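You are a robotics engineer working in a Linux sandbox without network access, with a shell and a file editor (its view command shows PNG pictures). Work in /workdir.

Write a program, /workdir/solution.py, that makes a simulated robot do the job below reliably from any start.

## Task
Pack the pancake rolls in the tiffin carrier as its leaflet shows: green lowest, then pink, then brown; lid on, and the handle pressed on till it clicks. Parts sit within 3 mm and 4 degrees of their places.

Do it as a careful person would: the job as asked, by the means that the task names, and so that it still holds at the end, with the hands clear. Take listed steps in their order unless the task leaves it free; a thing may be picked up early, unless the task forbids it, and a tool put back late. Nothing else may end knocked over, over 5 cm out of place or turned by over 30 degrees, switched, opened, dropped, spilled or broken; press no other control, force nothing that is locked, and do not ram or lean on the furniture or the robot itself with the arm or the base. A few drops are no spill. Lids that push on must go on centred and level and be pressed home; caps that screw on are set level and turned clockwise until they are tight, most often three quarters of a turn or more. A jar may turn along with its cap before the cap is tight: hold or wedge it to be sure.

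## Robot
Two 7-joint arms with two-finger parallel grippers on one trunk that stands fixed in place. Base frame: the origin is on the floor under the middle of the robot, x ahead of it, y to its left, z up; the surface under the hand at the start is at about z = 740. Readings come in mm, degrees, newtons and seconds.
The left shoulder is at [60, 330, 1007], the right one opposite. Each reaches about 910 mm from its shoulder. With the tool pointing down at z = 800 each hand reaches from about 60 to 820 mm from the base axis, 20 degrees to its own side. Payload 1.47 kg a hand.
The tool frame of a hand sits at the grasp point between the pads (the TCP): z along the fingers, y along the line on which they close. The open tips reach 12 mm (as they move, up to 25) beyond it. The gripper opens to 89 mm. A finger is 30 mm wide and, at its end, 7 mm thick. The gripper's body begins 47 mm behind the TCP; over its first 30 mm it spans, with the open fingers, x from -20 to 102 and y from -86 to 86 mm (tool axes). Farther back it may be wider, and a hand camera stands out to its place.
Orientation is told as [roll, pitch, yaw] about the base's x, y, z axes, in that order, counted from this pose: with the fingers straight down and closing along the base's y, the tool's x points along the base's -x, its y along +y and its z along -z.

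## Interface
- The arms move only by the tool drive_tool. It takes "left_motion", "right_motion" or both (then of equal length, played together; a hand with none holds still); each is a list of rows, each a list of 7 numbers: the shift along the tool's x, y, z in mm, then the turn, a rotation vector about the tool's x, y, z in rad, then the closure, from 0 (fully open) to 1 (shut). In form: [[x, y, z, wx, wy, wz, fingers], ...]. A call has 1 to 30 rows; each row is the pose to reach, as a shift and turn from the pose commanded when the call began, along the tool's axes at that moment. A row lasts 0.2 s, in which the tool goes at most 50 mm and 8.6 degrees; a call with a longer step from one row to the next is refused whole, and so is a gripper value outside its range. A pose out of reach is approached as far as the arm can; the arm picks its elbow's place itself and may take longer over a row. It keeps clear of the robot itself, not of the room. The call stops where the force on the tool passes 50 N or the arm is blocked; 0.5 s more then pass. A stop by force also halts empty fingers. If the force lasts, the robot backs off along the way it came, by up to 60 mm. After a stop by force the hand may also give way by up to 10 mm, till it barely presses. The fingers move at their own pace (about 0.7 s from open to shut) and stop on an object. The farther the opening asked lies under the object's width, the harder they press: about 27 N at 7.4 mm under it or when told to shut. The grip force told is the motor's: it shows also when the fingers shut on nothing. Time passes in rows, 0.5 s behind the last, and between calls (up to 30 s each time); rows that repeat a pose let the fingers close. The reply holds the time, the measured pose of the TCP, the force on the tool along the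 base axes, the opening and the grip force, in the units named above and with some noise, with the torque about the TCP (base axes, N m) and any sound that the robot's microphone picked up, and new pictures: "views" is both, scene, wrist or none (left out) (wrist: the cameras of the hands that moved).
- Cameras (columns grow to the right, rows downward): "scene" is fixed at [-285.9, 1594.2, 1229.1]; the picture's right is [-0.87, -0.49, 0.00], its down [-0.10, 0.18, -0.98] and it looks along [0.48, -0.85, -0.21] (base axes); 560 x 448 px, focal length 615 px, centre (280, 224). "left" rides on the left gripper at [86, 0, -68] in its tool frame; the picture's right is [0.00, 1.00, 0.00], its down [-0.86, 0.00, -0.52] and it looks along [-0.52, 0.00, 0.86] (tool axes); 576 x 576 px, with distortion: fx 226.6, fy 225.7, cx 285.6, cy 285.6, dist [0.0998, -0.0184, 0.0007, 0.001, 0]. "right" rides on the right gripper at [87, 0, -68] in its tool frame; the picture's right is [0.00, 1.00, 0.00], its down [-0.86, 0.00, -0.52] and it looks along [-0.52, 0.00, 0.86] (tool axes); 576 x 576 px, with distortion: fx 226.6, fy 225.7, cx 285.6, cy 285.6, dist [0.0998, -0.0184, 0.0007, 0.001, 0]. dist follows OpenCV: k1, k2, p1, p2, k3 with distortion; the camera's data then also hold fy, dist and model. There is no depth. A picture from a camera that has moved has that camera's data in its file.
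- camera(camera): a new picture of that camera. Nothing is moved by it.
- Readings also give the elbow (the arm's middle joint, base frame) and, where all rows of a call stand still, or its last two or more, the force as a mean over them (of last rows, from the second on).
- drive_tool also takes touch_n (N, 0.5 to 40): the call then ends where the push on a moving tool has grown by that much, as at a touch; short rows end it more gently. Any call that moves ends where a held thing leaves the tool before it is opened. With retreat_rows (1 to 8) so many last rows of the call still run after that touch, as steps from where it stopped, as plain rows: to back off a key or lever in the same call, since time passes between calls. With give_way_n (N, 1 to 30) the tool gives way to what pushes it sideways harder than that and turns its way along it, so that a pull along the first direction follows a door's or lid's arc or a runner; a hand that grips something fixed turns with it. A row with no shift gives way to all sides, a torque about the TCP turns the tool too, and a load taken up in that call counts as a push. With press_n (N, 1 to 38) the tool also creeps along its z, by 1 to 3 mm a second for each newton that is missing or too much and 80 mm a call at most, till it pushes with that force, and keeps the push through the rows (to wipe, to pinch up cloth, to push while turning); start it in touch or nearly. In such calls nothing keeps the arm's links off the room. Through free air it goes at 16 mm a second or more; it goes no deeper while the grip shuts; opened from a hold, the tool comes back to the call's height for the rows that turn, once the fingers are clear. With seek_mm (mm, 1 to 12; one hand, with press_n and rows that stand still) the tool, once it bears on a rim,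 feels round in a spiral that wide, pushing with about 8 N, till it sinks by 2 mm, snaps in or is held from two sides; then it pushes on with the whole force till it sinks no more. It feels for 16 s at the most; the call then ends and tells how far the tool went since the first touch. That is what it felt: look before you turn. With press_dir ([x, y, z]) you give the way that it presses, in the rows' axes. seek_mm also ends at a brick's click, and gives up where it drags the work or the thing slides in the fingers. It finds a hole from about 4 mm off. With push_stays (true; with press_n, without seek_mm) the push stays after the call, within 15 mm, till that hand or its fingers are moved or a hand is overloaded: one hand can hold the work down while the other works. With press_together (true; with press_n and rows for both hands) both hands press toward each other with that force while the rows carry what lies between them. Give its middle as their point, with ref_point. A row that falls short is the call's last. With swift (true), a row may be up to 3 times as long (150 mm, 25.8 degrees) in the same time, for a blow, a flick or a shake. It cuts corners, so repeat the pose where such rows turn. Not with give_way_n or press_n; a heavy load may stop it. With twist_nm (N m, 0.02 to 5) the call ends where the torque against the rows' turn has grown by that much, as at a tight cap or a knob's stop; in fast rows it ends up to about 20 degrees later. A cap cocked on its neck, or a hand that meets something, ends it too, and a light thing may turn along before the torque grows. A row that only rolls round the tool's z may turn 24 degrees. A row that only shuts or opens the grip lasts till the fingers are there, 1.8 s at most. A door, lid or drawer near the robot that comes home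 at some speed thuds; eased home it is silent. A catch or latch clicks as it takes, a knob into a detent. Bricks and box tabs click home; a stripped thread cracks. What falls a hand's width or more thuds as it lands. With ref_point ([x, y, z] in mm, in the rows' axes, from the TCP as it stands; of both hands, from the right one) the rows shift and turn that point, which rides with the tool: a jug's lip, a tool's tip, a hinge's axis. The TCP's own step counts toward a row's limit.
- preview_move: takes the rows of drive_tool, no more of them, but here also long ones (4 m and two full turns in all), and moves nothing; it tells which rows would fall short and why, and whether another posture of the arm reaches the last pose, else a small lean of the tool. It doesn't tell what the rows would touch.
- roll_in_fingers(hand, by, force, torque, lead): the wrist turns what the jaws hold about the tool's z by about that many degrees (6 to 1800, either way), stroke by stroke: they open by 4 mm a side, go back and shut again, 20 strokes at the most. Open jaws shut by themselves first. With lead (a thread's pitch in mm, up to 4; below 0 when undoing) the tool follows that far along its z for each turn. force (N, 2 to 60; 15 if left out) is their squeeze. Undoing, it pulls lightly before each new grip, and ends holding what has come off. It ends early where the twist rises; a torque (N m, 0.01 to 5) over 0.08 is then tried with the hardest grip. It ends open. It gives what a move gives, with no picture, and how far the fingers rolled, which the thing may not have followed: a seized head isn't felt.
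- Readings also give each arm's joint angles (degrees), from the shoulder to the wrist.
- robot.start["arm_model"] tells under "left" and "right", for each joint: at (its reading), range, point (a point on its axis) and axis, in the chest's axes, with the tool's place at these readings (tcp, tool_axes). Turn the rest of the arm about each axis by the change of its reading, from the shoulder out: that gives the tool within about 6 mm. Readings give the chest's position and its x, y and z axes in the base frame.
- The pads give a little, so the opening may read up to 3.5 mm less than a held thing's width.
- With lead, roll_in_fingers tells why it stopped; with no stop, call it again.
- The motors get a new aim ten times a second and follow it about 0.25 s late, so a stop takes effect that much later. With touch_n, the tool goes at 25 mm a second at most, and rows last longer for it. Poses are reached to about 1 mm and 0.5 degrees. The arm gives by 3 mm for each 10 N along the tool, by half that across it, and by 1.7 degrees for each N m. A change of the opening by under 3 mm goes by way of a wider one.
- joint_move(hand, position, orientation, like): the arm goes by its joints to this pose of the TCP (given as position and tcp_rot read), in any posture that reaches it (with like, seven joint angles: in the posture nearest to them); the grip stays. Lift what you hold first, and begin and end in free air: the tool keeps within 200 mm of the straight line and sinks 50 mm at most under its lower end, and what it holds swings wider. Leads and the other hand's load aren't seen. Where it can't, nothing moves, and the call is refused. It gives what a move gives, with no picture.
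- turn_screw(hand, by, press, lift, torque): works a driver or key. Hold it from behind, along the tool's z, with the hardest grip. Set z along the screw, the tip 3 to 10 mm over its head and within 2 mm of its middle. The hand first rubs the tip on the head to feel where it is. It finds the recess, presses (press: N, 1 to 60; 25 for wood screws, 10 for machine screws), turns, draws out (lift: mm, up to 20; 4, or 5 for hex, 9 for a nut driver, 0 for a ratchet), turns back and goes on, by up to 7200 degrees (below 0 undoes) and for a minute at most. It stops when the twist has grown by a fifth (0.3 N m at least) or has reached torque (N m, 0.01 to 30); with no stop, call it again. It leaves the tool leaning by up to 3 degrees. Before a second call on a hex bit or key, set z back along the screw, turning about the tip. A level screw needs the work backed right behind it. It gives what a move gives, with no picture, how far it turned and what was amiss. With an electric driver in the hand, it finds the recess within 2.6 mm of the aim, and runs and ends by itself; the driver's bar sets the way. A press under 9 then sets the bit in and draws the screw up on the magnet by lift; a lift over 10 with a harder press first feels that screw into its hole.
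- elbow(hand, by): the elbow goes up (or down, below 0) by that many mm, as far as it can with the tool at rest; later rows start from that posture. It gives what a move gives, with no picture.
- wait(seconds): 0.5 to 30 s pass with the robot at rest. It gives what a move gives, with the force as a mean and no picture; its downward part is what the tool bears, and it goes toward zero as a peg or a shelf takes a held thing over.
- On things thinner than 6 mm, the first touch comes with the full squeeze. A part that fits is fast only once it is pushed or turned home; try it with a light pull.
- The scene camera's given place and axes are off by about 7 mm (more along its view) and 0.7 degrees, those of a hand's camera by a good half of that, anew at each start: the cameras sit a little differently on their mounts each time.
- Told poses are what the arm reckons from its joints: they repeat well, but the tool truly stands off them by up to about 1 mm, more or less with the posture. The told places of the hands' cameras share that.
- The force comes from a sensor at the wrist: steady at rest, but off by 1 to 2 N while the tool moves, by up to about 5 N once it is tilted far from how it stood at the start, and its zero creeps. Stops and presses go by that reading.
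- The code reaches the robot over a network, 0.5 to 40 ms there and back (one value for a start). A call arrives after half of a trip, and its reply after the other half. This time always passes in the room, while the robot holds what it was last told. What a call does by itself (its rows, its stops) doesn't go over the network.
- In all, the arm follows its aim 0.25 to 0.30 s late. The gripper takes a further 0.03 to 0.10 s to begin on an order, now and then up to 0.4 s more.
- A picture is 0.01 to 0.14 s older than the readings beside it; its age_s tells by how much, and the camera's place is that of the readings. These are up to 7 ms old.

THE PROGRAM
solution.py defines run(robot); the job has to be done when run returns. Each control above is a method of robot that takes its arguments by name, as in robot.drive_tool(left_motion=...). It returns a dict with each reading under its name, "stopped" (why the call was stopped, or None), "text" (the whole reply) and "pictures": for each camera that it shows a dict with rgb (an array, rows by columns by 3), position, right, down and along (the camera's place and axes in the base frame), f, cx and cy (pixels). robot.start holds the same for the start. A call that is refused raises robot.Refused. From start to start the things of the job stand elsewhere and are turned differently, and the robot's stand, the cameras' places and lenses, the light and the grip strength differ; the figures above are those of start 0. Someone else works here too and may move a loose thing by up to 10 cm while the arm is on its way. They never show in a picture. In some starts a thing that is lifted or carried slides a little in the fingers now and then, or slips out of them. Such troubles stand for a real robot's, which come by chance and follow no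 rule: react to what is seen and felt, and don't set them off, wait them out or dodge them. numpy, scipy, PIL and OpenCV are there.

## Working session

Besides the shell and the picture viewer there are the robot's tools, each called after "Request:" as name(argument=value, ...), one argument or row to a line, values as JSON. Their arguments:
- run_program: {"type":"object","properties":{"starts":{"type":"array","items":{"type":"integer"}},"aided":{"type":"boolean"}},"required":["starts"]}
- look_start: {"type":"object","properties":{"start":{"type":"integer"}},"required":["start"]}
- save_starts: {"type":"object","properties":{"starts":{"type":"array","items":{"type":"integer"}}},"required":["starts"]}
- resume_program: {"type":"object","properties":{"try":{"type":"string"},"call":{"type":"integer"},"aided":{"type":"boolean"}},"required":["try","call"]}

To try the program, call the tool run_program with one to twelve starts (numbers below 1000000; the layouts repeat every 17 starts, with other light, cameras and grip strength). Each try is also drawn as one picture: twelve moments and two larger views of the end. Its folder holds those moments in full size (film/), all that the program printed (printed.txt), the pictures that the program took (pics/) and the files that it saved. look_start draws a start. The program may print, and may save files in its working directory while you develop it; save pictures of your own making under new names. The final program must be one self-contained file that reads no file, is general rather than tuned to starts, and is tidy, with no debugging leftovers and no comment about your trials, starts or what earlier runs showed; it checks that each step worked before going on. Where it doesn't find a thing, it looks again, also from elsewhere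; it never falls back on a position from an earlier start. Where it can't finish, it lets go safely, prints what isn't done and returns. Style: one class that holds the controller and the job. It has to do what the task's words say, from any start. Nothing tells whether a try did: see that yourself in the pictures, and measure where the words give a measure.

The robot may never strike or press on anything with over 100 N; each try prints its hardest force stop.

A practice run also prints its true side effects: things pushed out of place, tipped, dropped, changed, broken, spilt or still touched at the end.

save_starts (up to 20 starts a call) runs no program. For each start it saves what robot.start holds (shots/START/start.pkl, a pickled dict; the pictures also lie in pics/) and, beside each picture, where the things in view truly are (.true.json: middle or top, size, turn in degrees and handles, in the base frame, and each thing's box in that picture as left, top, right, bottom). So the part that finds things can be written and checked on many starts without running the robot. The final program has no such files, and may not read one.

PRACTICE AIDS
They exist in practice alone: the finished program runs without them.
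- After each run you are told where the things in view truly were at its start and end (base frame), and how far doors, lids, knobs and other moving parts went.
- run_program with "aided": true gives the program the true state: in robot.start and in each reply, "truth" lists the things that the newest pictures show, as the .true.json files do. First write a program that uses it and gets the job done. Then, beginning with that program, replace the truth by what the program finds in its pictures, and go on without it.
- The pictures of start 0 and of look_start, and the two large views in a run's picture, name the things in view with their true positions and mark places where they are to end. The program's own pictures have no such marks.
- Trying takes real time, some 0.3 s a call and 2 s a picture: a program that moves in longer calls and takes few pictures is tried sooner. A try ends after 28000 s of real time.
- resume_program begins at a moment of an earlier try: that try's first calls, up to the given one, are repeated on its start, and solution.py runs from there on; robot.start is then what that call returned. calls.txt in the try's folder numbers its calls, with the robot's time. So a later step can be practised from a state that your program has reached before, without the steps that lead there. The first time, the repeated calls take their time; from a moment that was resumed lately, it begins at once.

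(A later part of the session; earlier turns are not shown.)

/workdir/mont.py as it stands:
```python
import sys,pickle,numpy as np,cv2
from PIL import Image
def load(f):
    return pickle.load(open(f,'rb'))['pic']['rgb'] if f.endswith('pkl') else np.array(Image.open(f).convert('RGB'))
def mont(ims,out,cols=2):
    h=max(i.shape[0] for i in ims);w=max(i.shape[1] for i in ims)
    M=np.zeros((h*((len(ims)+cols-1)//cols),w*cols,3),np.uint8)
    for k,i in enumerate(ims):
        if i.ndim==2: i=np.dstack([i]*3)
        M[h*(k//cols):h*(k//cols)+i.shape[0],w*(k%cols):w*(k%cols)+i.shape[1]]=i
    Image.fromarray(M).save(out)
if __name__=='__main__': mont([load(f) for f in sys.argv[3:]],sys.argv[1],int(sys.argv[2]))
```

Request:
resume_program(
  try="031_start30",
  call=104,
  aided=false,
)

```text
start 30: the program ran to its end; ended at 456 s after 184 calls; force stops 0; side effects: none; picture: runs/036_start30/film.png
truly, at the start (base frame, mm): carrier frame middle [416.0, -36.0, 830.0], turned -95.0 degrees; enamel tin middle [543.0, 180.0, 766.0], turned -135.0 degrees; green pancake roll middle [721.0, -380.0, 756.0], turned 82.0 degrees; green pancake roll middle [516.0, -342.0, 756.0], turned 86.0 degrees; green pancake roll middle [521.0, -251.0, 756.0], turned -73.0 degrees; enamel tin middle [543.0, 360.0, 766.0], turned -135.0 degrees; pink pancake roll middle [535.0, -168.0, 756.0], turned -180.0 degrees; pink pancake roll middle [518.0, -425.0, 756.0], turned -1.0 degrees; pink pancake roll middle [651.0, -195.0, 756.0], turned -108.0 degrees; enamel tin middle [717.0, 180.0, 766.0], turned -135.0 degrees; brown pancake roll middle [475.0, -503.0, 752.0], turned -177.0 degrees; brown pancake roll middle [715.0, -281.0, 756.0], turned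 88.0 degrees; brown pancake roll middle [626.0, -363.0, 756.0], turned 65.0 degrees; enamel lid middle [717.0, 360.0, 762.0], turned -90.0 degrees; carrier handle middle [659.0, -75.0, 774.0], turned 16.0 degrees; white parts tray middle [619.0, -312.0, 746.0], turned -91.0 degrees
truly, at the end (base frame, mm): carrier frame middle [416.0, -36.0, 830.0], turned -95.0 degrees; enamel tin middle [417.0, -37.0, 767.0], turned 85.0 degrees; green pancake roll middle [724.0, -374.0, 756.0], turned 82.0 degrees; green pancake roll middle [516.0, -344.0, 756.0], turned 86.0 degrees; green pancake roll middle [522.0, -245.0, 756.0], turned -73.0 degrees; enamel tin middle [543.0, 360.0, 766.0], turned -135.0 degrees; pink pancake roll middle [535.0, -168.0, 756.0], turned -180.0 degrees; pink pancake roll middle [517.0, -425.0, 756.0], turned -1.0 degrees; pink pancake roll middle [651.0, -195.0, 756.0], turned -108.0 degrees; enamel tin middle [717.0, 180.0, 766.0], turned -135.0 degrees; brown pancake roll middle [475.0, -503.0, 752.0], turned -177.0 degrees; brown pancake roll middle [715.0, -281.0, 756.0], turned 88.0 degrees; brown pancake roll middle [626.0, -363.0, 756.0], turned 65.0 degrees; enamel lid middle [717.0, 360.0, 762.0], turned -90.0 degrees; carrier handle middle [659.0, -75.0, 774.0], turned 16.0 degrees; red checked napkin middle [555.0, 536.0, 763.0], its own corners [[554.0, 631.0, 741.0], [655.0, 573.0, 741.0], [584.0, 486.0, 744.0], [464.0, 552.0, 741.0]], 19% lying open
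Not done: tin, green, tin, pink, tin, brown, lid, handle (x).
```

```bash
cd /workdir && grep '^@' runs/036_start30/log.txt | sed 's/in-tool //; s/  */ /g'
```

```text
@ 54 24.2 [15. 25.] 25.2/2.6(0.7)>24.8/1.7 24.5/1.7(1.3)>24.5/1.6M 24.8/1.6(0.9)>24.1/0.1M 24.5/0.3(0.9)>24.5/0.4 24.5/1.3(0.8)>24.5/0.3 24.8/0.2(1.3)>24.8/0.1 24.1/0.2(1.4)>24.1/0.6 24.1/0.7(1.3)>24.1/0.6 24.5/0.7(1.3)>24.5/0.9 24.5/0.6(0.8)>24.5/0.6 24.8/0.9(1.3)>24.8/0.7
@ 54 24.2 [ 0. 10.] 24.5/2.3(1.3)>24.5/1.7 24.5/2.3L(1.8)>24.5/2.2 25.2/2.1(0.8)>24.8/1.0M 24.8/1.1L(1.7)>24.8/1.8 24.5/1.9(1.3)>24.5/1.8 24.8/1.4L(1.8)>24.8/1.8 24.5/5.1(0.8)>24.1/2.5 24.5/2.2(1.3)>24.5/1.8 24.8/1.3(1.3)>24.8/1.9 23.5/2.6(1.3)>24.1/2.4 24.1/2.6(1.3)>24.1/2.4
@ 54 23.6 [-15. 25.] 24.1/2.1(1.3)>24.1/2.1 24.5/2.4(1.3)>24.5/1.5 24.5/2.1(1.3)>24.1/1.9 24.5/1.7L(1.8)>24.5/1.8 24.5/3.6(0.8)>24.1/2.0 24.5/1.9L(1.7)>24.5/1.8 24.1/1.5(1.3)>24.1/2.8 24.5/1.7L(1.8)>24.5/1.2 24.5/2.3(1.5)>24.1/2.6 25.2/0.1(1.6)>24.5/0.7M 23.5/0.9(1.4)>23.5/1.1
@ 46 24.2 [ 0. 10.] 24.1/1.4(1.3)>24.1/1.6 24.8/1.7(0.7)>24.8/0.9 24.5/1.9(1.3)>24.5/2.4 24.8/1.3(1.3)>24.8/1.8M 24.5/2.3(0.7)>24.5/2.2M 24.5/1.2(1.3)>24.8/1.6M 23.5/2.8(1.3)>23.5/2.8 24.1/2.1(1.3)>24.1/2.3 24.8/2.2(0.8)>24.8/2.1 24.5/1.7(0.8)>24.5/1.4 20.4/15.6(1.3)>24.5/0.3M
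```

```bash
cd /workdir && python - <<'EOF'
import pickle,glob,sys
sys.argv=['x']
from lab import *
for d in sorted(glob.glob('runs/01[2-6]*')+glob.glob('runs/031*')):
    try: R=pickle.load(open(d+'/rec.pkl','rb'))
    except: continue
    o={}
    for r in R:
        for t in r['truth']:
            if 'roll' in t['name'] and t['tilt']>12: o.setdefault((t['name'][:2],*[int(round(x/4)*4) for x in t['centre'][:2]],t['centre'][2],t['tilt']),[]).append(r['view'].n)
    if o: print(d[5:],[(k,v[0],v[-1]) for k,v in o.items() if len(v)>1])
EOF
cat show.py; sed -n 1,60p lab.py
```

```text
014_start4 []
014_start5 []
016_start14 []
016_start15 [(('pi', 512, 16, 752.0, 180), 366, 428), (('pi', 656, 4, 806.0, 180), 442, 472)]
016_start2 []
016_start5 []
016_start6 []
016_start8 []
031_start17 []
031_start18 [(('gr', 680, 108, 762.0, 139), 255, 355), (('gr', 680, 112, 762.0, 139), 359, 375), (('gr', 672, 112, 762.0, 139), 384, 399), (('gr', 652, 112, 762.0, 139), 413, 740)]
031_start20 []
031_start24 [(('pi', 808, -212, 758.0, 39), 224, 261), (('pi', 656, 64, 808.0, 39), 278, 483)]
031_start27 []
031_start28 [(('gr', 568, -8, 752.0, 180), 210, 223)]
031_start29 [(('br', 432, -120, 754.0, 40), 418, 487), (('br', 608, 72, 853.0, 40), 501, 561)]
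031_start30 [(('br', 352, -176, 753.0, 80), 732, 753), (('br', 420, 4, 852.0, 80), 784, 791), (('br', 420, 8, 852.0, 80), 802, 1094)]
031_start32 []
"""show.py KINDS(comma|all|none)[,true] run:n ..."""
from lab import *
ims=[]; K=sys.argv[1].split(',')
for a in sys.argv[2:]:
    run,n=a.split(':'); p,v=at(runviews(run),int(n))
    if 'true' in K: p.things=v.truth
    ims.append(draw(p,v,[t for t in p.others() if t.kind in K or 'all' in K],1.5))
mont(ims,'/tmp/a.png',2)
import glob,pickle,json,sys
from mont import mont,load
exec(''.join(open(f).read() for f in sorted(glob.glob('/workdir/src/*.py'))))
np.set_printoptions(precision=2,suppress=True,linewidth=170)
def truth(s):
    T={}
    for c in ['scene','left','right']:
        for t in json.load(open(f'/workdir/shots/{s%17}/pics/000_{c}.true.json'))['things']: T[(t['name'],tuple(t['centre']))]=t
    return list(T.values())
def surveys():
    for f in sorted(glob.glob('/workdir/runs/*/survey.pkl')):
        V=pickle.load(open(f,'rb'))
        for v in V: v.rgb=v.rgb.astype(np.float32); v.free=v.free.astype(np.float32)
        yield int(f.split('start')[1].split('/')[0]),V
def startviews(s):
    d=pickle.load(open(f'/workdir/shots/{s}/start.pkl','rb')); out=[]
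    p=TiffinPacker(SimpleNamespace(start=d,camera=lambda camera:d))
    for p.hand in SIDE: out.append(p.look())
    return out
NAME={'carrier frame':'frame','enamel tin':'tin','enamel lid':'lid','carrier handle':'handle','green pancake roll':'green','pink pancake roll':'pink','brown pancake roll':'brown','white parts tray':'white tray','red parts tray':'red tray','carrier leaflet':'leaflet'}
def tthings(T):
    out=[]
    for t in T:
        k=NAME.get(t['name'])
        if k: out.append(SimpleNamespace(kind=k,pose=pose_of([*t['centre'][:2],t['centre'][2] if k in LAYERS else t['foot_top_z'][0]],yaw=t['yaw']),tilt=t['tilt']))
    return out
def err(th,TT):
    c=[t for t in TT if t.kind==th.kind]
    if not c: return np.full(4,np.nan)
    t=min(c,key=lambda t:norm(t.pose[:3,3]-th.pose[:3,3]))
    return np.r_[th.pose[:3,3]-t.pose[:3,3],0 if th.kind=='lid' else wrap(yaw_of(th.pose)-yaw_of(t.pose),180)]
def draw(p,view,things,k=2):
    im=cv2.resize(np.clip(view.rgb*1.3,0,255).astype(np.uint8),None,fx=k,fy=k,interpolation=cv2.INTER_CUBIC)
    for th in things:
        e=p.outline(th,view); sh=p.visible(e[0],view,th)
        for q in project(view,e[0][sh]): cv2.circle(im,tuple((((q+.5)*k-.5)*8).round().astype(int)),6,(255,255,0),-1,cv2.LINE_AA,3)
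    return im
def packer0():
    s,V=next(surveys()); p=TiffinPacker(SimpleNamespace(start=None))
    for p.hand in SIDE:
        vs=[v for v in V if v.hand==p.hand]; p.learn_table_colour(vs); p.mount[p.hand]=inv(vs[0].told)@vs[0].camera
    return p
def oldview(p,f,hand):
    d=pickle.load(open('/workdir/runs/'+f+'.pkl','rb')); p.hand=hand
    p.state={hand+'_position':d['pose'][0],hand+'_tcp_rot':Rotation.from_matrix(d['pose'][1]@FINGERS_DOWN).as_euler('xyz',degrees=True),hand+'_grip_width':d.get('w') or 89}
    p.robot=SimpleNamespace(camera=lambda camera:{'pictures':{hand:d['pic']},**p.state,'text':''})
    v=p.look(); v.truth=tthings(d['truth'] or []); return v
def rect(v,pose,ua,va,ur,vr,k=5,w=0):
    U,W=np.meshgrid(np.arange(ur[0],ur[1],1/k),np.arange(vr[1],vr[0],-1/k))
    P=np.full(U.shape+(3,),float(w)); P[...,ua]=U; P[...,va]=W
    px=project(v,apply(pose,P)).astype(np.float32)
    im=np.clip(cv2.remap(v.rgb,px,None,cv2.INTER_CUBIC),0,255).astype(np.uint8)
    for u in range(-200,200,10):
        for q in range(-200,200,10):
            cv2.circle(im,(int((u-ur[0])*k),int((vr[1]-q)*k)),2 if u%50==0 or q%50==0 else 1,(0,0,255) if u and q else (255,255,0),-1)
    return im
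def runviews(run):
    d=glob.glob(f'/workdir/runs/{run}')[0]; R=pickle.load(open(d+'/rec.pkl','rb'))
    F=[f for f in sorted(glob.glob(d+'/pics/*.png'),key=lambda f:int(f.split('/')[-1].split('_')[0])) if '/000_' not in f and 'scene' not in f]
    F=F[-len(R):]
```

```bash
cd /workdir && wc -l src/*.py && cat src/10_head.py src/20_parts.py src/30_core.py
```

```text
  215 src/10_head.py
  152 src/20_parts.py
  236 src/30_core.py
   76 src/40_look.py
  205 src/50_find.py
  176 src/60_watch.py
  256 src/70_handle.py
  135 src/80_job.py
 1451 total
"""Packs pancake rolls into a tiffin carrier with two arms and their hand cameras.

The leaflet's order is kept: tin, three green rolls, tin, three pink, tin, three brown, lid, handle.
Lengths are in mm, angles in degrees, and poses are 4 x 4 matrices in the base frame.
"""
import itertools
from contextlib import suppress
from functools import lru_cache, partial
from types import SimpleNamespace

import cv2
import numpy as np
from numpy.linalg import inv, norm
from scipy.optimize import least_squares
from scipy.spatial.transform import Rotation

# The robot.
SIDE = {"left": 1, "right": -1}
SHOULDER = {hand: np.array([60.0, 330.0 * side, 1007.0]) for hand, side in SIDE.items()}
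PARKED = {hand: np.array([340.0, 360.0 * side, 1047.0]) for hand, side in SIDE.items()}
OTHER = {"left": "right", "right": "left"}
FINGERS_DOWN = np.diag([-1.0, 1.0, -1.0])
FULL_OPENING = 89.0
CAMERA_IN_TOOL = np.array([86.0, 0.0, -68.0])
UPPER_ARM, FOREARM, WRIST_OFFSET, HAND_LENGTH = 298.0, 351.0, 76.0, 247.0
ELBOW_SWING = 33.0
HOVER = 60.0
UP = np.array([0.0, 0.0, 1.0])

# The room, counted from the table's far right corner.
TABLE_Z = 740.0
WALL_GAP = 8.0
SHELF_DEPTH, SHELF_HEIGHT = 180.0, 485.0

# The parts. A part's x axis is its long one. Its origin is under its middle, but a roll's is in its middle.
TRAY_FLOOR = 4.0
BASE_HEIGHT = 5.0
POST_RADIUS = 80.8
POST_HEIGHT = 180.0
TIN_HEIGHT = 45.0
TIN_FLOOR = 4.0
LUG_HEIGHT = 41.0
BEDS, BED_PITCH = (-1, 1, 0), 42.0
ROLL_MIDDLE = 12.0
ASTRIDE_OPENING = 22
LID_PLUG = 7.0
GRIP_HEIGHT = 58.5
SOCKET_DEPTH = 18.0
LEAFLET_LEAN = 24.0
OVER_POSTS = TABLE_Z + POST_HEIGHT + 12
LAYERS = ("green", "pink", "brown")

# How far a believed pose may be off, along and about a part's own axes.
RESTING = (8, 8, 1, 0.3, 0.3, 8)
LOOSE = (4, 4, 3, 3, 3, 4)
FALLEN = (8, 8, 10, 10, 10, 8)
ROLLED = (8, 8, 10, 0.5, 12, 8)
PINCHED = (4, 0.5, 2, 0.3, 5, 0.2)

# How many pixels to either side of an outline its edges are sought, round by round.
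SEARCH = (12, 8, 5, 3, 2, 2)
WIDE_SEARCH = (18, 12, 8, 5, 3, 2)

# The places of the table that are searched.
MAP_STEP = 2.5
MAP = np.stack(np.meshgrid(np.arange(180, 1150, MAP_STEP), np.arange(-750, 700, MAP_STEP), 0.0, indexing="ij"), -1)[:, :, 0]


def pose_of(position=(0, 0, 0), rotation=None, yaw=0.0):
    pose = np.eye(4)
    pose[:3, :3] = Rotation.from_euler("z", yaw, degrees=True).as_matrix() if rotation is None else rotation
    pose[:3, 3] = position
    return pose


def nudge(vector):
    """The pose made of a shift and a rotation vector."""
    return pose_of(vector[:3], Rotation.from_rotvec(vector[3:], degrees=True).as_matrix())


def shifted(pose, offset):
    return pose_of(pose[:3, 3] + offset, pose[:3, :3])


def backed_off(tool, distance):
    return shifted(tool, -distance * tool[:3, 2])


def upright(pose):
    return pose_of(pose[:3, 3], yaw=yaw_of(pose))


def among(thing, things):
    return any(thing is other for other in things)


def apply(pose, points):
    return np.asarray(points, float) @ pose[:3, :3].T + pose[:3, 3]


def unit(vectors):
    return vectors / np.maximum(norm(vectors, axis=-1, keepdims=True), 1e-9)


def wrap(angle, period=360.0):
    return (angle + period / 2) % period - period / 2


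def bearing(vector):
    return np.degrees(np.arctan2(vector[1], vector[0]))


def angle_between(first, second):
    return np.degrees(np.arccos(np.clip(unit(first) @ unit(second), -1, 1)))


def yaw_of(pose):
    return bearing(pose[:, 0])


def tilt_of(pose):
    return angle_between(pose[:3, 2], UP)


def gap(first, second):
    """Distance and angle between two poses."""
    turn = Rotation.from_matrix(first[:3, :3].T @ second[:3, :3])
    return norm(first[:3, 3] - second[:3, 3]), np.degrees(turn.magnitude())


def attitude(azimuth, lean=0.0, tilt=0.0):
    """Tool axes with the camera toward the azimuth, the hand leant to the left of it and tilted away from it."""
    return Rotation.from_euler("ZXY", [azimuth + 180, lean, tilt], degrees=True).as_matrix() @ FINGERS_DOWN


def ring(radius, z, count=72):
    angles = np.linspace(0, 2 * np.pi, count, endpoint=False)
    return np.c_[radius * np.cos(angles), radius * np.sin(angles), np.full(count, z)]


def block(*values):
    """All combinations of the values, one in each row."""
    return np.array(list(itertools.product(*values)), float)


def fingertip(opening):
    """How far the fingertips reach beyond the TCP."""
    return np.sqrt(55.0 ** 2 - (opening / 2 - 9) ** 2) - 29.8


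@lru_cache(maxsize=None)
def hand_shape(opening):
    """Points on each convex piece of a hand, in the tool frame. A piece joins two sections (x, x, y, y, z)."""
    y, tip = opening / 2, fingertip(opening)
    finger = [((-13, 13, y, y + 6.5, tip), (-15.5, 15.5, y, y + 7, tip - 3), 5),
              ((-15.5, 15.5, y, y + 7, tip - 3), (-15.5, 15.5, y, y + 7, tip - 40), 7),
              ((-9, 9, y + 7, y + 13.5, tip - 11), (-9, 9, y + 7, y + 13.5, tip - 45), 7),
              ((-15, 15, y + 3, y + 17.5, tip - 42), (-15, 15, 13, 28, -70), 9),
              ((-6, 6, y + 10, y + 18, tip - 49), (-6, 6, y + 20, y + 51, tip - 69), 9),
              ((-6, 6, y + 20, y + 51, tip - 69), (-6, 6, 40, 55, -80), 13)]
    body = [((-24, 28, -52, 52, -52), (-37, 37, -48, 48, -150), 14),
            ((-58, -35, -17, 17, -82), (-58, -35, -17, 17, -120), 14),
            ((72, 104, -14, 14, -66), (72, 108, -14, 14, -100), 14),
            ((70, 82, -6, 6, -88), (35, 45, -6, 6, -127), 14),
            ((-40, 40, -50, 50, -150), (-48, 48, -48, 48, -295), 18)]

    def surface(first, last, step):
        first, last = np.array(first, float), np.array(last, float)
        extent = np.maximum(first[[1, 3]] - first[[0, 2]], last[[1, 3]] - last[[0, 2]])
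        grid = block(*(np.linspace(0, 1, int(size / step) + 2) for size in (*extent, abs(last - first).max())))
        u, v, w = grid[((grid == 0) | (grid == 1)).any(axis=1)].T
        x0, x1, y0, y1, z = (first + np.outer(w, last - first)).T
        return np.c_[x0 + u * (x1 - x0), y0 + v * (y1 - y0), z]

    fingers = [surface(*piece) * [1, side, 1] for piece in finger for side in (1, -1)]
    return SimpleNamespace(fingers=fingers, points=np.vstack(fingers + [surface(*piece) for piece in body]))


def project(view, points):
    """Pixels of base-frame points. Those outside the lens's field land off the picture."""
    local = (np.asarray(points, float) - view.camera[:3, 3]) @ view.camera[:3, :3]
    flat = local[..., :2] / np.maximum(local[..., 2:], 1e-6)
    flat = flat / np.maximum(norm(flat, axis=-1, keepdims=True) / 2.0, 1.0)
    x, y = flat[..., 0], flat[..., 1]
    k1, k2, p1, p2, k3 = view.distortion
    r2 = x * x + y * y
    radial = 1 + r2 * (k1 + r2 * (k2 + r2 * k3))
    bent = np.stack([x * radial + 2 * p1 * x * y + p2 * (r2 + 2 * x * x),
                     y * radial + 2 * p2 * x * y + p1 * (r2 + 2 * y * y)], axis=-1)
    return bent * view.lens[[0, 1], [0, 1]] + view.lens[:2, 2]


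def sight_lines(view, pixels):
    """Directions of pixels in the camera's own axes."""
    pixels = np.asarray(pixels, float).reshape(-1, 1, 2)
    flat = cv2.undistortPointsIter(pixels, view.lens, view.distortion, None, None, (3, 30, 1e-4)).reshape(-1, 2)
    return unit(np.c_[flat, np.ones(len(flat))])


def on_level(view, pixels, z):
    """The points at height z that the pixels show."""
    lines, eye = sight_lines(view, pixels) @ view.camera[:3, :3].T, view.camera[:3, 3]
    return eye + lines * (z - eye[2]) / np.minimum(lines[:, 2:], -0.02)


def sample(image, pixels):
    """Image values at pixels, and zero outside of it."""
    grid = np.asarray(pixels, np.float32).reshape(len(pixels), -1, 2)
    return cv2.remap(image, grid, None, cv2.INTER_LINEAR).reshape(pixels.shape[:-1] + image.shape[2:])


def blur(image, sigma):
    return cv2.GaussianBlur(image, (0, 0), sigma)




def lathe(*profile):
    return np.vstack([ring(radius, z, 48) for radius, z in profile])


def roll_skin():
    section = ring(1, 0, 32)[:, :2]
    section = np.sign(section) * abs(section) ** 0.86 * [13.0, 12.3]
    profile = ((27.4, 1.0), (33.0, 0.9), (35.7, 0.7), (37.0, 0.4))
    return np.vstack([np.c_[np.full(32, end * x), section * scale] for x, scale in profile for end in (1, -1)])


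def both(points, colour="", thickness=0.0):
    """An outline and its twin across the middle of the part."""
    return [(np.multiply(points, [side, side, 1]), colour, thickness) for side in (1, -1)]


def part(patch, solids, outlines, count=1, stance=(0, 0, 0, 0, 0, 0), falls=(), openings=None):
    """The model of a kind of part.

    patch: colour, height and size (or diameter) of what shows best from above.
    solids: spans of |x|, |y| and z (or of radius and z) and the rounding of the blocks that it is made of.
    outlines: points, colour and thickness of the convex pieces whose edges show in pictures.
    stance: its pose at rest, from the floor under the patch.
    falls: other poses in which it may lie after a fall.
    openings: of the fingers, to go round it, to hold it, as they then read, and to let it go.
    """
    skin = np.vstack([points for points, _, _ in outlines])
    radius = max(norm([xs[1], ys[1] if ys else 0, zs[1]]) for xs, ys, zs, _ in solids)
    corners = np.vstack([block((-xs[1], xs[1]), (-(ys or xs)[1], (ys or xs)[1]), zs) for xs, ys, zs, _ in solids])
    return SimpleNamespace(patch=patch, solids=solids, outlines=outlines, count=count, stance=nudge(np.array(stance)),
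                           falls=[nudge(np.array(fall)) for fall in falls], openings=openings, skin=skin, radius=radius, corners=corners)


def tray(length, width, colour):
    x, y = length / 2, width / 2
    return part(patch=(colour, 8, (length, width)),
                solids=[((-x, x), (-y, y), (-20, TRAY_FLOOR), 0), ((x - 8, x), (-y, y), (0, 12), 2),
                        ((-x, x), (y - 8, y), (0, 12), 2)],
                outlines=[(block((-x, x), (-y, y), [11]), colour, 0)])


PROPPED = [(0, 0, 17, *tilt) for tilt in ring(14, 0, 6)]

PARTS = {
    "red tray": tray(360, 350, "red"),
    "white tray": tray(320, 310, "grey"),
    "frame": part(
        patch=("grey", BASE_HEIGHT, (140,)),
        solids=[((-70, 70), None, (0, BASE_HEIGHT), 0), ((79, 82.6), (-8, 8), (0, POST_HEIGHT), 0)],
        outlines=[(ring(70.5, BASE_HEIGHT), "grey", 0), *both(block((70, 82.5), (-8, 8), [4]), "grey"),
                  *both(np.vstack([block((79.5, 82.4), (-8, 8), (0, 172)), block((80, 82), (-3, 3), [POST_HEIGHT])]))]),
    "leaflet": part(
        patch=("grey", 5, (420, 40)), stance=(0, -15, 0, -LEAFLET_LEAN, 0, 0),
        solids=[((-210, 210), (-6, 6), (0, 297), 0)],
        outlines=[(block(x, [-6], z), "", 0) for x, z in (((-210, 210), [0]), ([-210], (0, 120)), ([210], (0, 120)))]),
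    "tin": part(
        count=3, patch=("leaf", TIN_FLOOR + 3, (126,)), falls=PROPPED, openings=(24, 0, 6, 16),
        solids=[((-68, 68), None, (0, TIN_FLOOR), 0), ((68.4, 71.4), None, (0, TIN_HEIGHT), 1),
                ((70, 87.5), (10.5, 13), (40, 42), 0), ((84.5, 87.5), (-13, 13), (40, 42), 0),
                ((16.5, 25.5), (-51, 51), (1, 12), 4.4)],
        outlines=[(ring(70.1, 43.8), "dark", 1.2), (ring(70.1, 43.8), "light", -1.2), (ring(65.2, TIN_FLOOR), "leaf", 0),
                  *both(block((70.5, 87), (-13.2, 13.2), [41])), *both(block((70.8, 84.4), (-10.6, 10.6), [41]))]),
    "lid": part(
        patch=("black", 30, (25,)), falls=PROPPED, openings=(45, 0, 25, 40),
        solids=[((-73.5, 73.5), None, (4, 11), 3), ((-12, 12), None, (0, 36), 2)],
        outlines=[(ring(71.8, 11.5), "light", 0), (ring(72, 9), "dark", 1.3),
                  (lathe((12, 21.5), (12, 35), (10.5, 36)), "dark", 0)]),
    "handle": part(
        patch=("brown", GRIP_HEIGHT, (90, 20)), openings=(42, 0, 20.5, 38),
        falls=[(0, 0, 13, 93, 0, 0), (0, 0, 13, -93, 0, 0)],
        solids=[((-45, 45), (-10, 10), (48.5, 68.5), 9), ((74.7, 86.3), (-12.3, 12.3), (0, 22), 0),
                ((40, 62), (-3, 3), (54, 61.5), 3), ((65, 73), (-3, 3), (44, 52), 3), ((76, 84), (-3, 3), (20, 42), 3)],
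        outlines=[(lathe((8.3, -44.7), (10.3, -42.6), (10.3, 42.6), (8.3, 44.7))[:, ::-1] + GRIP_HEIGHT * UP, "brown", 0),
                  *both([[57.5, 0, GRIP_HEIGHT], [81, 0, 37.4]], thickness=3.1),
                  *both(block((74.8, 86), (-12.2, 12.2), (0, 22)))]),
    **{colour: part(
        count=3, patch=(colour, 14, (75, 28)), stance=(0, 0, ROLL_MIDDLE, 0, 0, 0), openings=(36, 25, 25.3, 29.2),
        solids=[((-37.5, 37.5), (-13.5, 13.5), (-12, 12), 11)],
        outlines=[(roll_skin(), colour, 0)]) for colour in LAYERS},
}

# Spans of log(red / green), log(blue / green) and log(brightness), counted from the table's own.
COLOURS = {
    "table": ((-0.14, 0.09), (-0.16, 0.09), (-1.6, 1)),
    "grey": ((0.11, 0.33), (0.0, 0.3), (-0.9, 2)),
    "black": ((-0.2, 0.35), (0.05, 0.5), (-5, -0.9)),
    "red": ((0.8, 2), (-0.3, 0.2), (-2.5, 1)),
    "leaf": ((-0.9, -0.03), (-0.9, -0.16), (-2.8, -0.2)),
    "green": ((-0.7, 0.1), (-2, -0.4), (-2, 1)),
    "pink": ((0.42, 1.2), (0.18, 0.6), (-1.6, 1)),
    "brown": ((0.33, 0.9), (-0.5, 0.14), (-2.6, 0.5)),
}


def distance_to(thing, points):
    """Signed distances from base-frame points to a part."""
    x, y, z = np.moveaxis((points - thing.pose[:3, 3]) @ thing.pose[:3, :3], -1, 0)
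    nearest = np.inf
    for xs, ys, zs, rounding in PARTS[thing.kind].solids:
        spans = ((abs(x), xs), (abs(y), ys), (z, zs)) if ys else ((np.hypot(x, y), xs), (z, zs))
        beyond = np.array([np.maximum(low - value, value - high) + rounding for value, (low, high) in spans])
        nearest = np.minimum(nearest, norm(beyond.clip(0), axis=0) + beyond.max(axis=0).clip(None, 0) - rounding)
    return nearest


def silhouette(points, eye, spacing):
    """Points along the outline of a convex piece as an eye sees it, with tangents and outward normals."""
    ahead = unit(points.mean(axis=0) - eye)
    right = unit(np.cross(ahead, [0.6, 0.8, 0.01]))
    flat = (points - eye) @ np.c_[right, np.cross(ahead, right)] / ((points - eye) @ ahead).clip(1)[:, None]
    corners = points[cv2.convexHull(flat.astype(np.float32), returnPoints=False)[:, 0]]
    sides = np.roll(corners, -1, axis=0) - corners
    ends = np.cumsum(norm(sides, axis=1))
    along = np.arange(spacing / 2, ends[-1], spacing)
    index = np.searchsorted(ends, along)
    tangents = unit(sides[index])
    outline = corners[index] + sides[index] - tangents * (ends[index] - along)[:, None]
    return outline, tangents, unit(np.cross(tangents, outline - eye))


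@lru_cache(maxsize=None)
def grips(kind, cramped=False):
    """The ways to hold a part: the tool's pose in the part's frame, and how awkward that is."""
    def grip(point, azimuth, lean, tilt, depth, penalty=0.0):
        axes = attitude(azimuth, lean, tilt)
        return (pose_of(point + axes[:, 2] * (depth - fingertip(PARTS[kind].openings[2])), axes),
                ((tilt - 14) / 28) ** 2 + (lean / 22) ** 2 + penalty)

    def roll_grip(azimuth, lean, tilt, shallow=0, off_middle=0):
        """The fingertips stay just off the floor, and what they cover of the roll's axis is centred."""
        depth = min(3.0, 11.5 - shallow - abs(lean) * 0.36 - abs(tilt) * 0.22)
        covered = np.clip(depth / np.tan(np.radians(abs(tilt) + 0.1)), -8, 15.5)
        ahead = (np.sign(tilt) * (15.5 - covered) / 2 + off_middle) * np.cos(np.radians(azimuth))
        return grip([ahead, 0, 0], azimuth, lean, tilt, depth, (shallow / 5) ** 2 + abs(off_middle) / 10)

    if kind == "tin":
        return [grip([0, 69.5 * side, TIN_HEIGHT - 24], azimuth, 0, tilt, 0)
                for side, azimuth, tilt in block((1, -1), (0, 180), (-12, -5, 3, 12, 20, 28, 35))]
    if kind == "lid":
        return [grip(27 * UP, azimuth, 0, tilt, 7 - tilt / 8)
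                for azimuth, tilt in block(range(0, 360, 20), (5, 15, 25, 35, 45))]
    if kind == "handle":
        leans = [*range(-40, 41, 10), *((-110, -95, -80, 80, 95, 110) if cramped else ())]
        return [grip(GRIP_HEIGHT * UP, azimuth, lean, tilt, 12 if abs(lean) < 45 else 2.5)
                for azimuth, lean, tilt in block((0, 180), leans, range(-15, 36, 10))]
    if cramped:
        ways = block((0, 180), range(-20, 21, 5), range(-24, 49, 12), (0, 3.5, 7), (-12, 0, 12))
        return [roll_grip(*way) for way in ways if abs(way[1]) * 0.36 + way[3] < 11]
    leans, tilts = (-18, -15, -7, 0, 7, 15, 18), (-22, -10, 0, 10, 19, 25, 31, 37)
    return [roll_grip(*way) for way in block((0, 180), leans, tilts)]


class TiffinPacker:
    """The controller of both arms and the packing job.

    One hand works at a time while the other is parked. An attempt that goes wrong raises RuntimeError and is made anew.
    """

    def __init__(self, robot):
        self.robot = robot
        self.state = robot.start
        self.hand = "left"
        self.opening = {hand: FULL_OPENING for hand in SIDE}
        self.mount = {hand: np.eye(4) for hand in SIDE}
        self.table_colour = {}
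        self.on_table = np.zeros(MAP.shape[:2], bool)
        self.corner = MAP[-1, 0] + TABLE_Z * UP
        self.things = [SimpleNamespace(kind=kind, pose=None) for kind in PARTS for _ in range(PARTS[kind].count)]
        self.frame = self.of_kind("frame")[0]
        self.stack = [self.frame]
        self.packed_rolls = []
        self.load = None
        self.in_hand = np.eye(4)
        self.errand = None
        self.unchecked = None
        self.attempts = {hand: [] for hand in SIDE}
        self.eased = []
        self.sounds = []

    def of_kind(self, kind):
        return [thing for thing in self.things if thing.kind == kind]

    def others(self, *these):
        """The parts whose places are known, but for these."""
        return [thing for thing in self.things if thing.pose is not None and not among(thing, these)]

    # ---------------------------------------------------------------- moving

    @property
    def tool(self):
        """The measured pose of the working hand."""
        turn = Rotation.from_euler("xyz", self.reading("tcp_rot"), degrees=True)
        return pose_of(self.reading("position"), turn.as_matrix() @ FINGERS_DOWN)

    def reading(self, name):
        return self.state[f"{self.hand}_{name}"]

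    def drive(self, poses, **options):
        """Plays one row for each pose, and tells why the call stopped, if it did."""
        back, closure = inv(self.tool), 1 - self.opening[self.hand] / FULL_OPENING
        steps = [back @ pose for pose in poses]
        rows = [np.r_[step[:3, 3], Rotation.from_matrix(step[:3, :3]).as_rotvec(), closure].tolist() for step in steps]
        self.state = self.robot.drive_tool(**{f"{self.hand}_motion": rows}, **options)
        self.sounds += [line for line in self.state["text"].splitlines() if line.startswith("heard")]
        if self.load:
            self.load.pose = self.tool @ self.in_hand
        return self.state["stopped"]

    def coordinates(self, pose):
        """Position and attitude angles, with the azimuth counted so that the wrist never crosses its end stop."""
        azimuth, lean, tilt = Rotation.from_matrix(pose[:3, :3] @ FINGERS_DOWN).as_euler("ZXY", degrees=True)
        ahead = bearing(pose[:3, 3] - SHOULDER[self.hand]) + 15 * SIDE[self.hand]
        return np.r_[pose[:3, 3], ahead + wrap(azimuth - 180 - ahead), lean, tilt]

    def between(self, waypoints, step):
        """Poses along straight legs, a row apart."""
        poses = []
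        for start, end in zip(waypoints, waypoints[1:]):
            start, end = self.coordinates(start), self.coordinates(end)
            change = abs(end - start)
            count = int(np.ceil(max(norm(change[:3]) / step, (change[3] + norm(change[4:])) / 7.5)))
            poses += [pose_of(at[:3], attitude(*at[3:])) for at in np.linspace(start, end, count + 1)[1:]]
        return poses

    def move(self, *waypoints, step=35.0, **options):
        """Goes straight through the waypoints, and tells why it stopped short, if it did."""
        poses = self.between([self.tool, *waypoints], step) + [waypoints[-1]]
        while poses:
            count = self.mind_elbow(poses[:30]) if step > 20 else 30
            stopped = self.drive(poses[:count], **options)
            if stopped and "left the tool" in stopped and not self.load:
                return self.move(*waypoints, step=step, **options)
            if stopped:
                return stopped
            poses = poses[count:]
        return None

    def links(self, joints):
        """A point on each joint's axis, the axes and the tool's pose, for joint angles of the working arm."""
        model, points, axes = self.robot.start["arm_model"][self.hand], [], []
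        link = pose_of(self.robot.start["chest position"])
        for angle, point, axis in zip(np.subtract(joints, model["at"]), model["point"], model["axis"]):
            points.append(apply(link, point))
            axes.append(link[:3, :3] @ axis)
            turn = Rotation.from_rotvec(np.multiply(axis, angle), degrees=True).as_matrix()
            link = link @ pose_of(point - turn @ point, turn)
        return np.array(points), np.array(axes), link @ pose_of(model["tcp"], np.transpose(model["tool_axes"]))

    def swing(self, joints):
        """How far the elbow is swung inward, and how far it has to rise to get nearer to its usual swing."""
        shoulder, _, _, elbow, wrist, _, _ = self.links(joints)[0]
        inward = unit(np.cross(wrist - shoulder, UP))
        upward = unit(np.cross(inward, wrist - shoulder))
        offset = [(elbow - shoulder) @ upward, (elbow - shoulder) @ inward * SIDE[self.hand]]
        wanted = np.radians(ELBOW_SWING) if offset[1] > 0 else 0.0
        return bearing(offset), (norm(offset) * np.cos(wanted) - offset[0]) * upward[2]

    def mind_elbow(self, poses):
        """Keeps the elbow inward, off the side wall. Tells through how many of the poses it will stay there."""
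        swing, rise = self.swing(self.reading("joint angles"))
        if abs(swing - ELBOW_SWING) > 10 and abs(rise) > 5:
            self.state = self.robot.elbow(hand=self.hand, by=float(rise))
        joints = np.array(self.reading("joint angles"), float)
        allowed = max(18.0, abs(self.swing(joints)[0] - ELBOW_SWING) + 4)
        for count, pose in enumerate(poses):
            points, axes, tool = self.links(joints)
            miss = np.r_[(pose - tool)[:3, 3], Rotation.from_matrix(pose[:3, :3] @ tool[:3, :3].T).as_rotvec()]
            jacobian = np.c_[np.cross(axes, tool[:3, 3] - points), axes].T
            joints += np.degrees(np.linalg.pinv(jacobian) @ miss)
            if abs(self.swing(joints)[0] - ELBOW_SWING) > allowed:
                return max(count, 1)
        return len(poses)

    def set_opening(self, opening):
        """Moves the fingers alone."""
        self.opening[self.hand] = opening
        if self.drive([self.tool] * 2):
            self.drive([self.tool] * 2)

    @staticmethod
    def arm_at(tool, hand):
        """Where the elbow, the wrist and the back of the hand are for a pose of the tool."""
        axis, shoulder, swing = tool[:3, 2], SHOULDER[hand], np.radians(ELBOW_SWING * SIDE[hand])
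        back, elbow = tool[:3, 3] - HAND_LENGTH * axis, shoulder + [50, -120 * SIDE[hand], 120]
        for _ in range(2):
            wrist = back - WRIST_OFFSET * unit(back - elbow - axis * ((back - elbow) @ axis))
            span, out = norm(wrist - shoulder), unit(wrist - shoulder)
            bend = np.arccos(np.clip((UPPER_ARM ** 2 + span ** 2 - FOREARM ** 2) / (2 * UPPER_ARM * span), -1, 1))
            aside = unit(np.cos(swing) * (UP - out * out[2]) + np.sin(swing) * np.array([out[1], -out[0], 0]))
            elbow = shoulder + UPPER_ARM * (np.cos(bend) * out + np.sin(bend) * aside)
        return elbow, wrist, back

    def strain(self, tool, hand):
        """How hard a pose is for an arm while the other is parked: zero when easy, and one at the limit."""
        elbow, wrist, back = self.arm_at(tool, hand)
        span, forearm = norm(wrist - SHOULDER[hand]), wrist - elbow
        twist = angle_between(back - wrist, tool[:3, 0])
        kink = np.degrees(np.arctan2(unit(back - wrist) @ forearm, tool[:3, 2] @ forearm))
        roll = angle_between(np.cross(forearm, tool[:3, 2]), np.cross(forearm, -UP))
        apart = norm((np.array([tool[:3, 3], back]) - PARKED[OTHER[hand]] - [30, 0, 0])[:, :2], axis=1).min()
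        return max(0.0, (span - 590) / 50, (330 - span) / 70, (twist - 100) / 50, (40 - kink) / 25, (roll - 80) / 30,
                   (105 - tilt_of(tool)) / 10, (320 - apart) / 100)

    def room_for(self, points, *ignored):
        """The least distance from points to the table, the walls, the shelf and the parts, up to 40 mm."""
        x, y, z = (points - self.corner).T
        shelf = np.hypot((-SHELF_DEPTH - x).clip(0), (SHELF_HEIGHT - z).clip(0))
        least = min(40.0, z.min(), WALL_GAP - x.max(), WALL_GAP + y.min(), shelf.min() - 10)
        for thing in self.others(*ignored):
            corners = apply(thing.pose, PARTS[thing.kind].corners)
            near = points[points[:, 2] < corners[:, 2].max() + abs(least)]
            near = near[((near > corners.min(axis=0) - abs(least)) & (near < corners.max(axis=0) + abs(least))).all(axis=1)]
            if len(near):
                least = min(least, distance_to(thing, near).min())
        return least

    def hand_points(self, tools, hand, opening, stride=1):
        """Points on the hand and under the forearm, at each of the poses."""
        points = []
        for tool in tools:
            elbow, wrist, _ = self.arm_at(tool, hand)
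            forearm = np.linspace(wrist, elbow, 8)[:, None] + 55 * np.vstack([np.eye(3), -np.eye(3)])
            points += [apply(tool, hand_shape(round(opening)).points[::stride]), forearm.reshape(-1, 3)]
        return np.vstack(points)

    def free_room(self, tools):
        """The room that the working hand and its load have at these poses; negative if one is out of reach."""
        strain = max(self.strain(tool, self.hand) for tool in tools)
        if strain > 1.2:
            return -100 * strain
        opening = max(self.opening[self.hand], self.reading("grip_width"))
        load = [apply(tool @ self.in_hand, PARTS[self.load.kind].skin[::2]) for tool in tools] if self.load else []
        return self.room_for(np.vstack([self.hand_points(tools, self.hand, opening, 3), *load]), self.load)

    def headroom(self, tool):
        """How far the hand and its load are above the posts at a pose."""
        points = [hand_shape(round(self.opening[self.hand])).points]
        points += [apply(self.in_hand, PARTS[self.load.kind].skin)] if self.load else []
        return apply(tool, np.vstack(points))[:, 2].min() - OVER_POSTS

    def arches(self, start, goal):
        """Ways over the posts, the shortest first. In the later ones the hand points straight down while it turns."""
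        def raised(pose, extra, pull):
            inward = unit((SHOULDER[self.hand] - pose[:3, 3]) * [1, 1, 0])
            return shifted(pose, max(extra - self.headroom(pose), 0) * UP + pull * inward)

        def plumb(pose):
            return pose_of(pose[:3, 3], attitude(self.coordinates(pose)[3]))

        for outset, arrival in (([start], [goal]), ([start, plumb(start)], [plumb(goal), goal])):
            for extra, first, second in sorted(block((0, 40), (0, 40, 80), (0, 40, 80)), key=sum):
                yield ([raised(pose, extra, first) for pose in outset]
                       + [raised(pose, extra, second) for pose in arrival])

    def travel(self, goal):
        """Goes to a pose by an arch over the posts, wherever they may stand by now, and feels its way down."""
        start, best, most = self.tool, None, -np.inf
        wanted = min(15.0, self.free_room([start]) - 2, self.free_room([goal]) - 2)
        for arch in self.arches(start, goal):
            room = self.free_room(self.between([start, *arch, goal], 25) + [goal])
            if room > most + 1:
                best, most = arch, room
            if room >= wanted:
                break
        if most < min(wanted, 1.0):
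            raise RuntimeError("the hand has no clear way")
        if self.headroom(goal) > -5:
            stopped = self.move(*best, goal)
        else:
            stopped = self.move(*best) or self.move(goal, step=25, touch_n=3)
        if stopped or gap(self.tool, goal)[0] > 8:
            raise RuntimeError("the hand was stopped on its way")

    def park(self):
        self.travel(pose_of(PARKED[self.hand], attitude(0)))

    def work_with(self, hand):
        if hand != self.hand:
            self.park()
            self.hand = hand

    def unwind(self):
        """Brings the arm by its joints into a posture with the elbow inward and the camera in front."""
        self.state = self.robot.joint_move(hand=self.hand, position=[540, 240 * SIDE[self.hand], TABLE_Z + 340],
                                           orientation=[0, 0, 180], like=[89, 16, -88, 97, 16, 82, 0])
        self.park()
```

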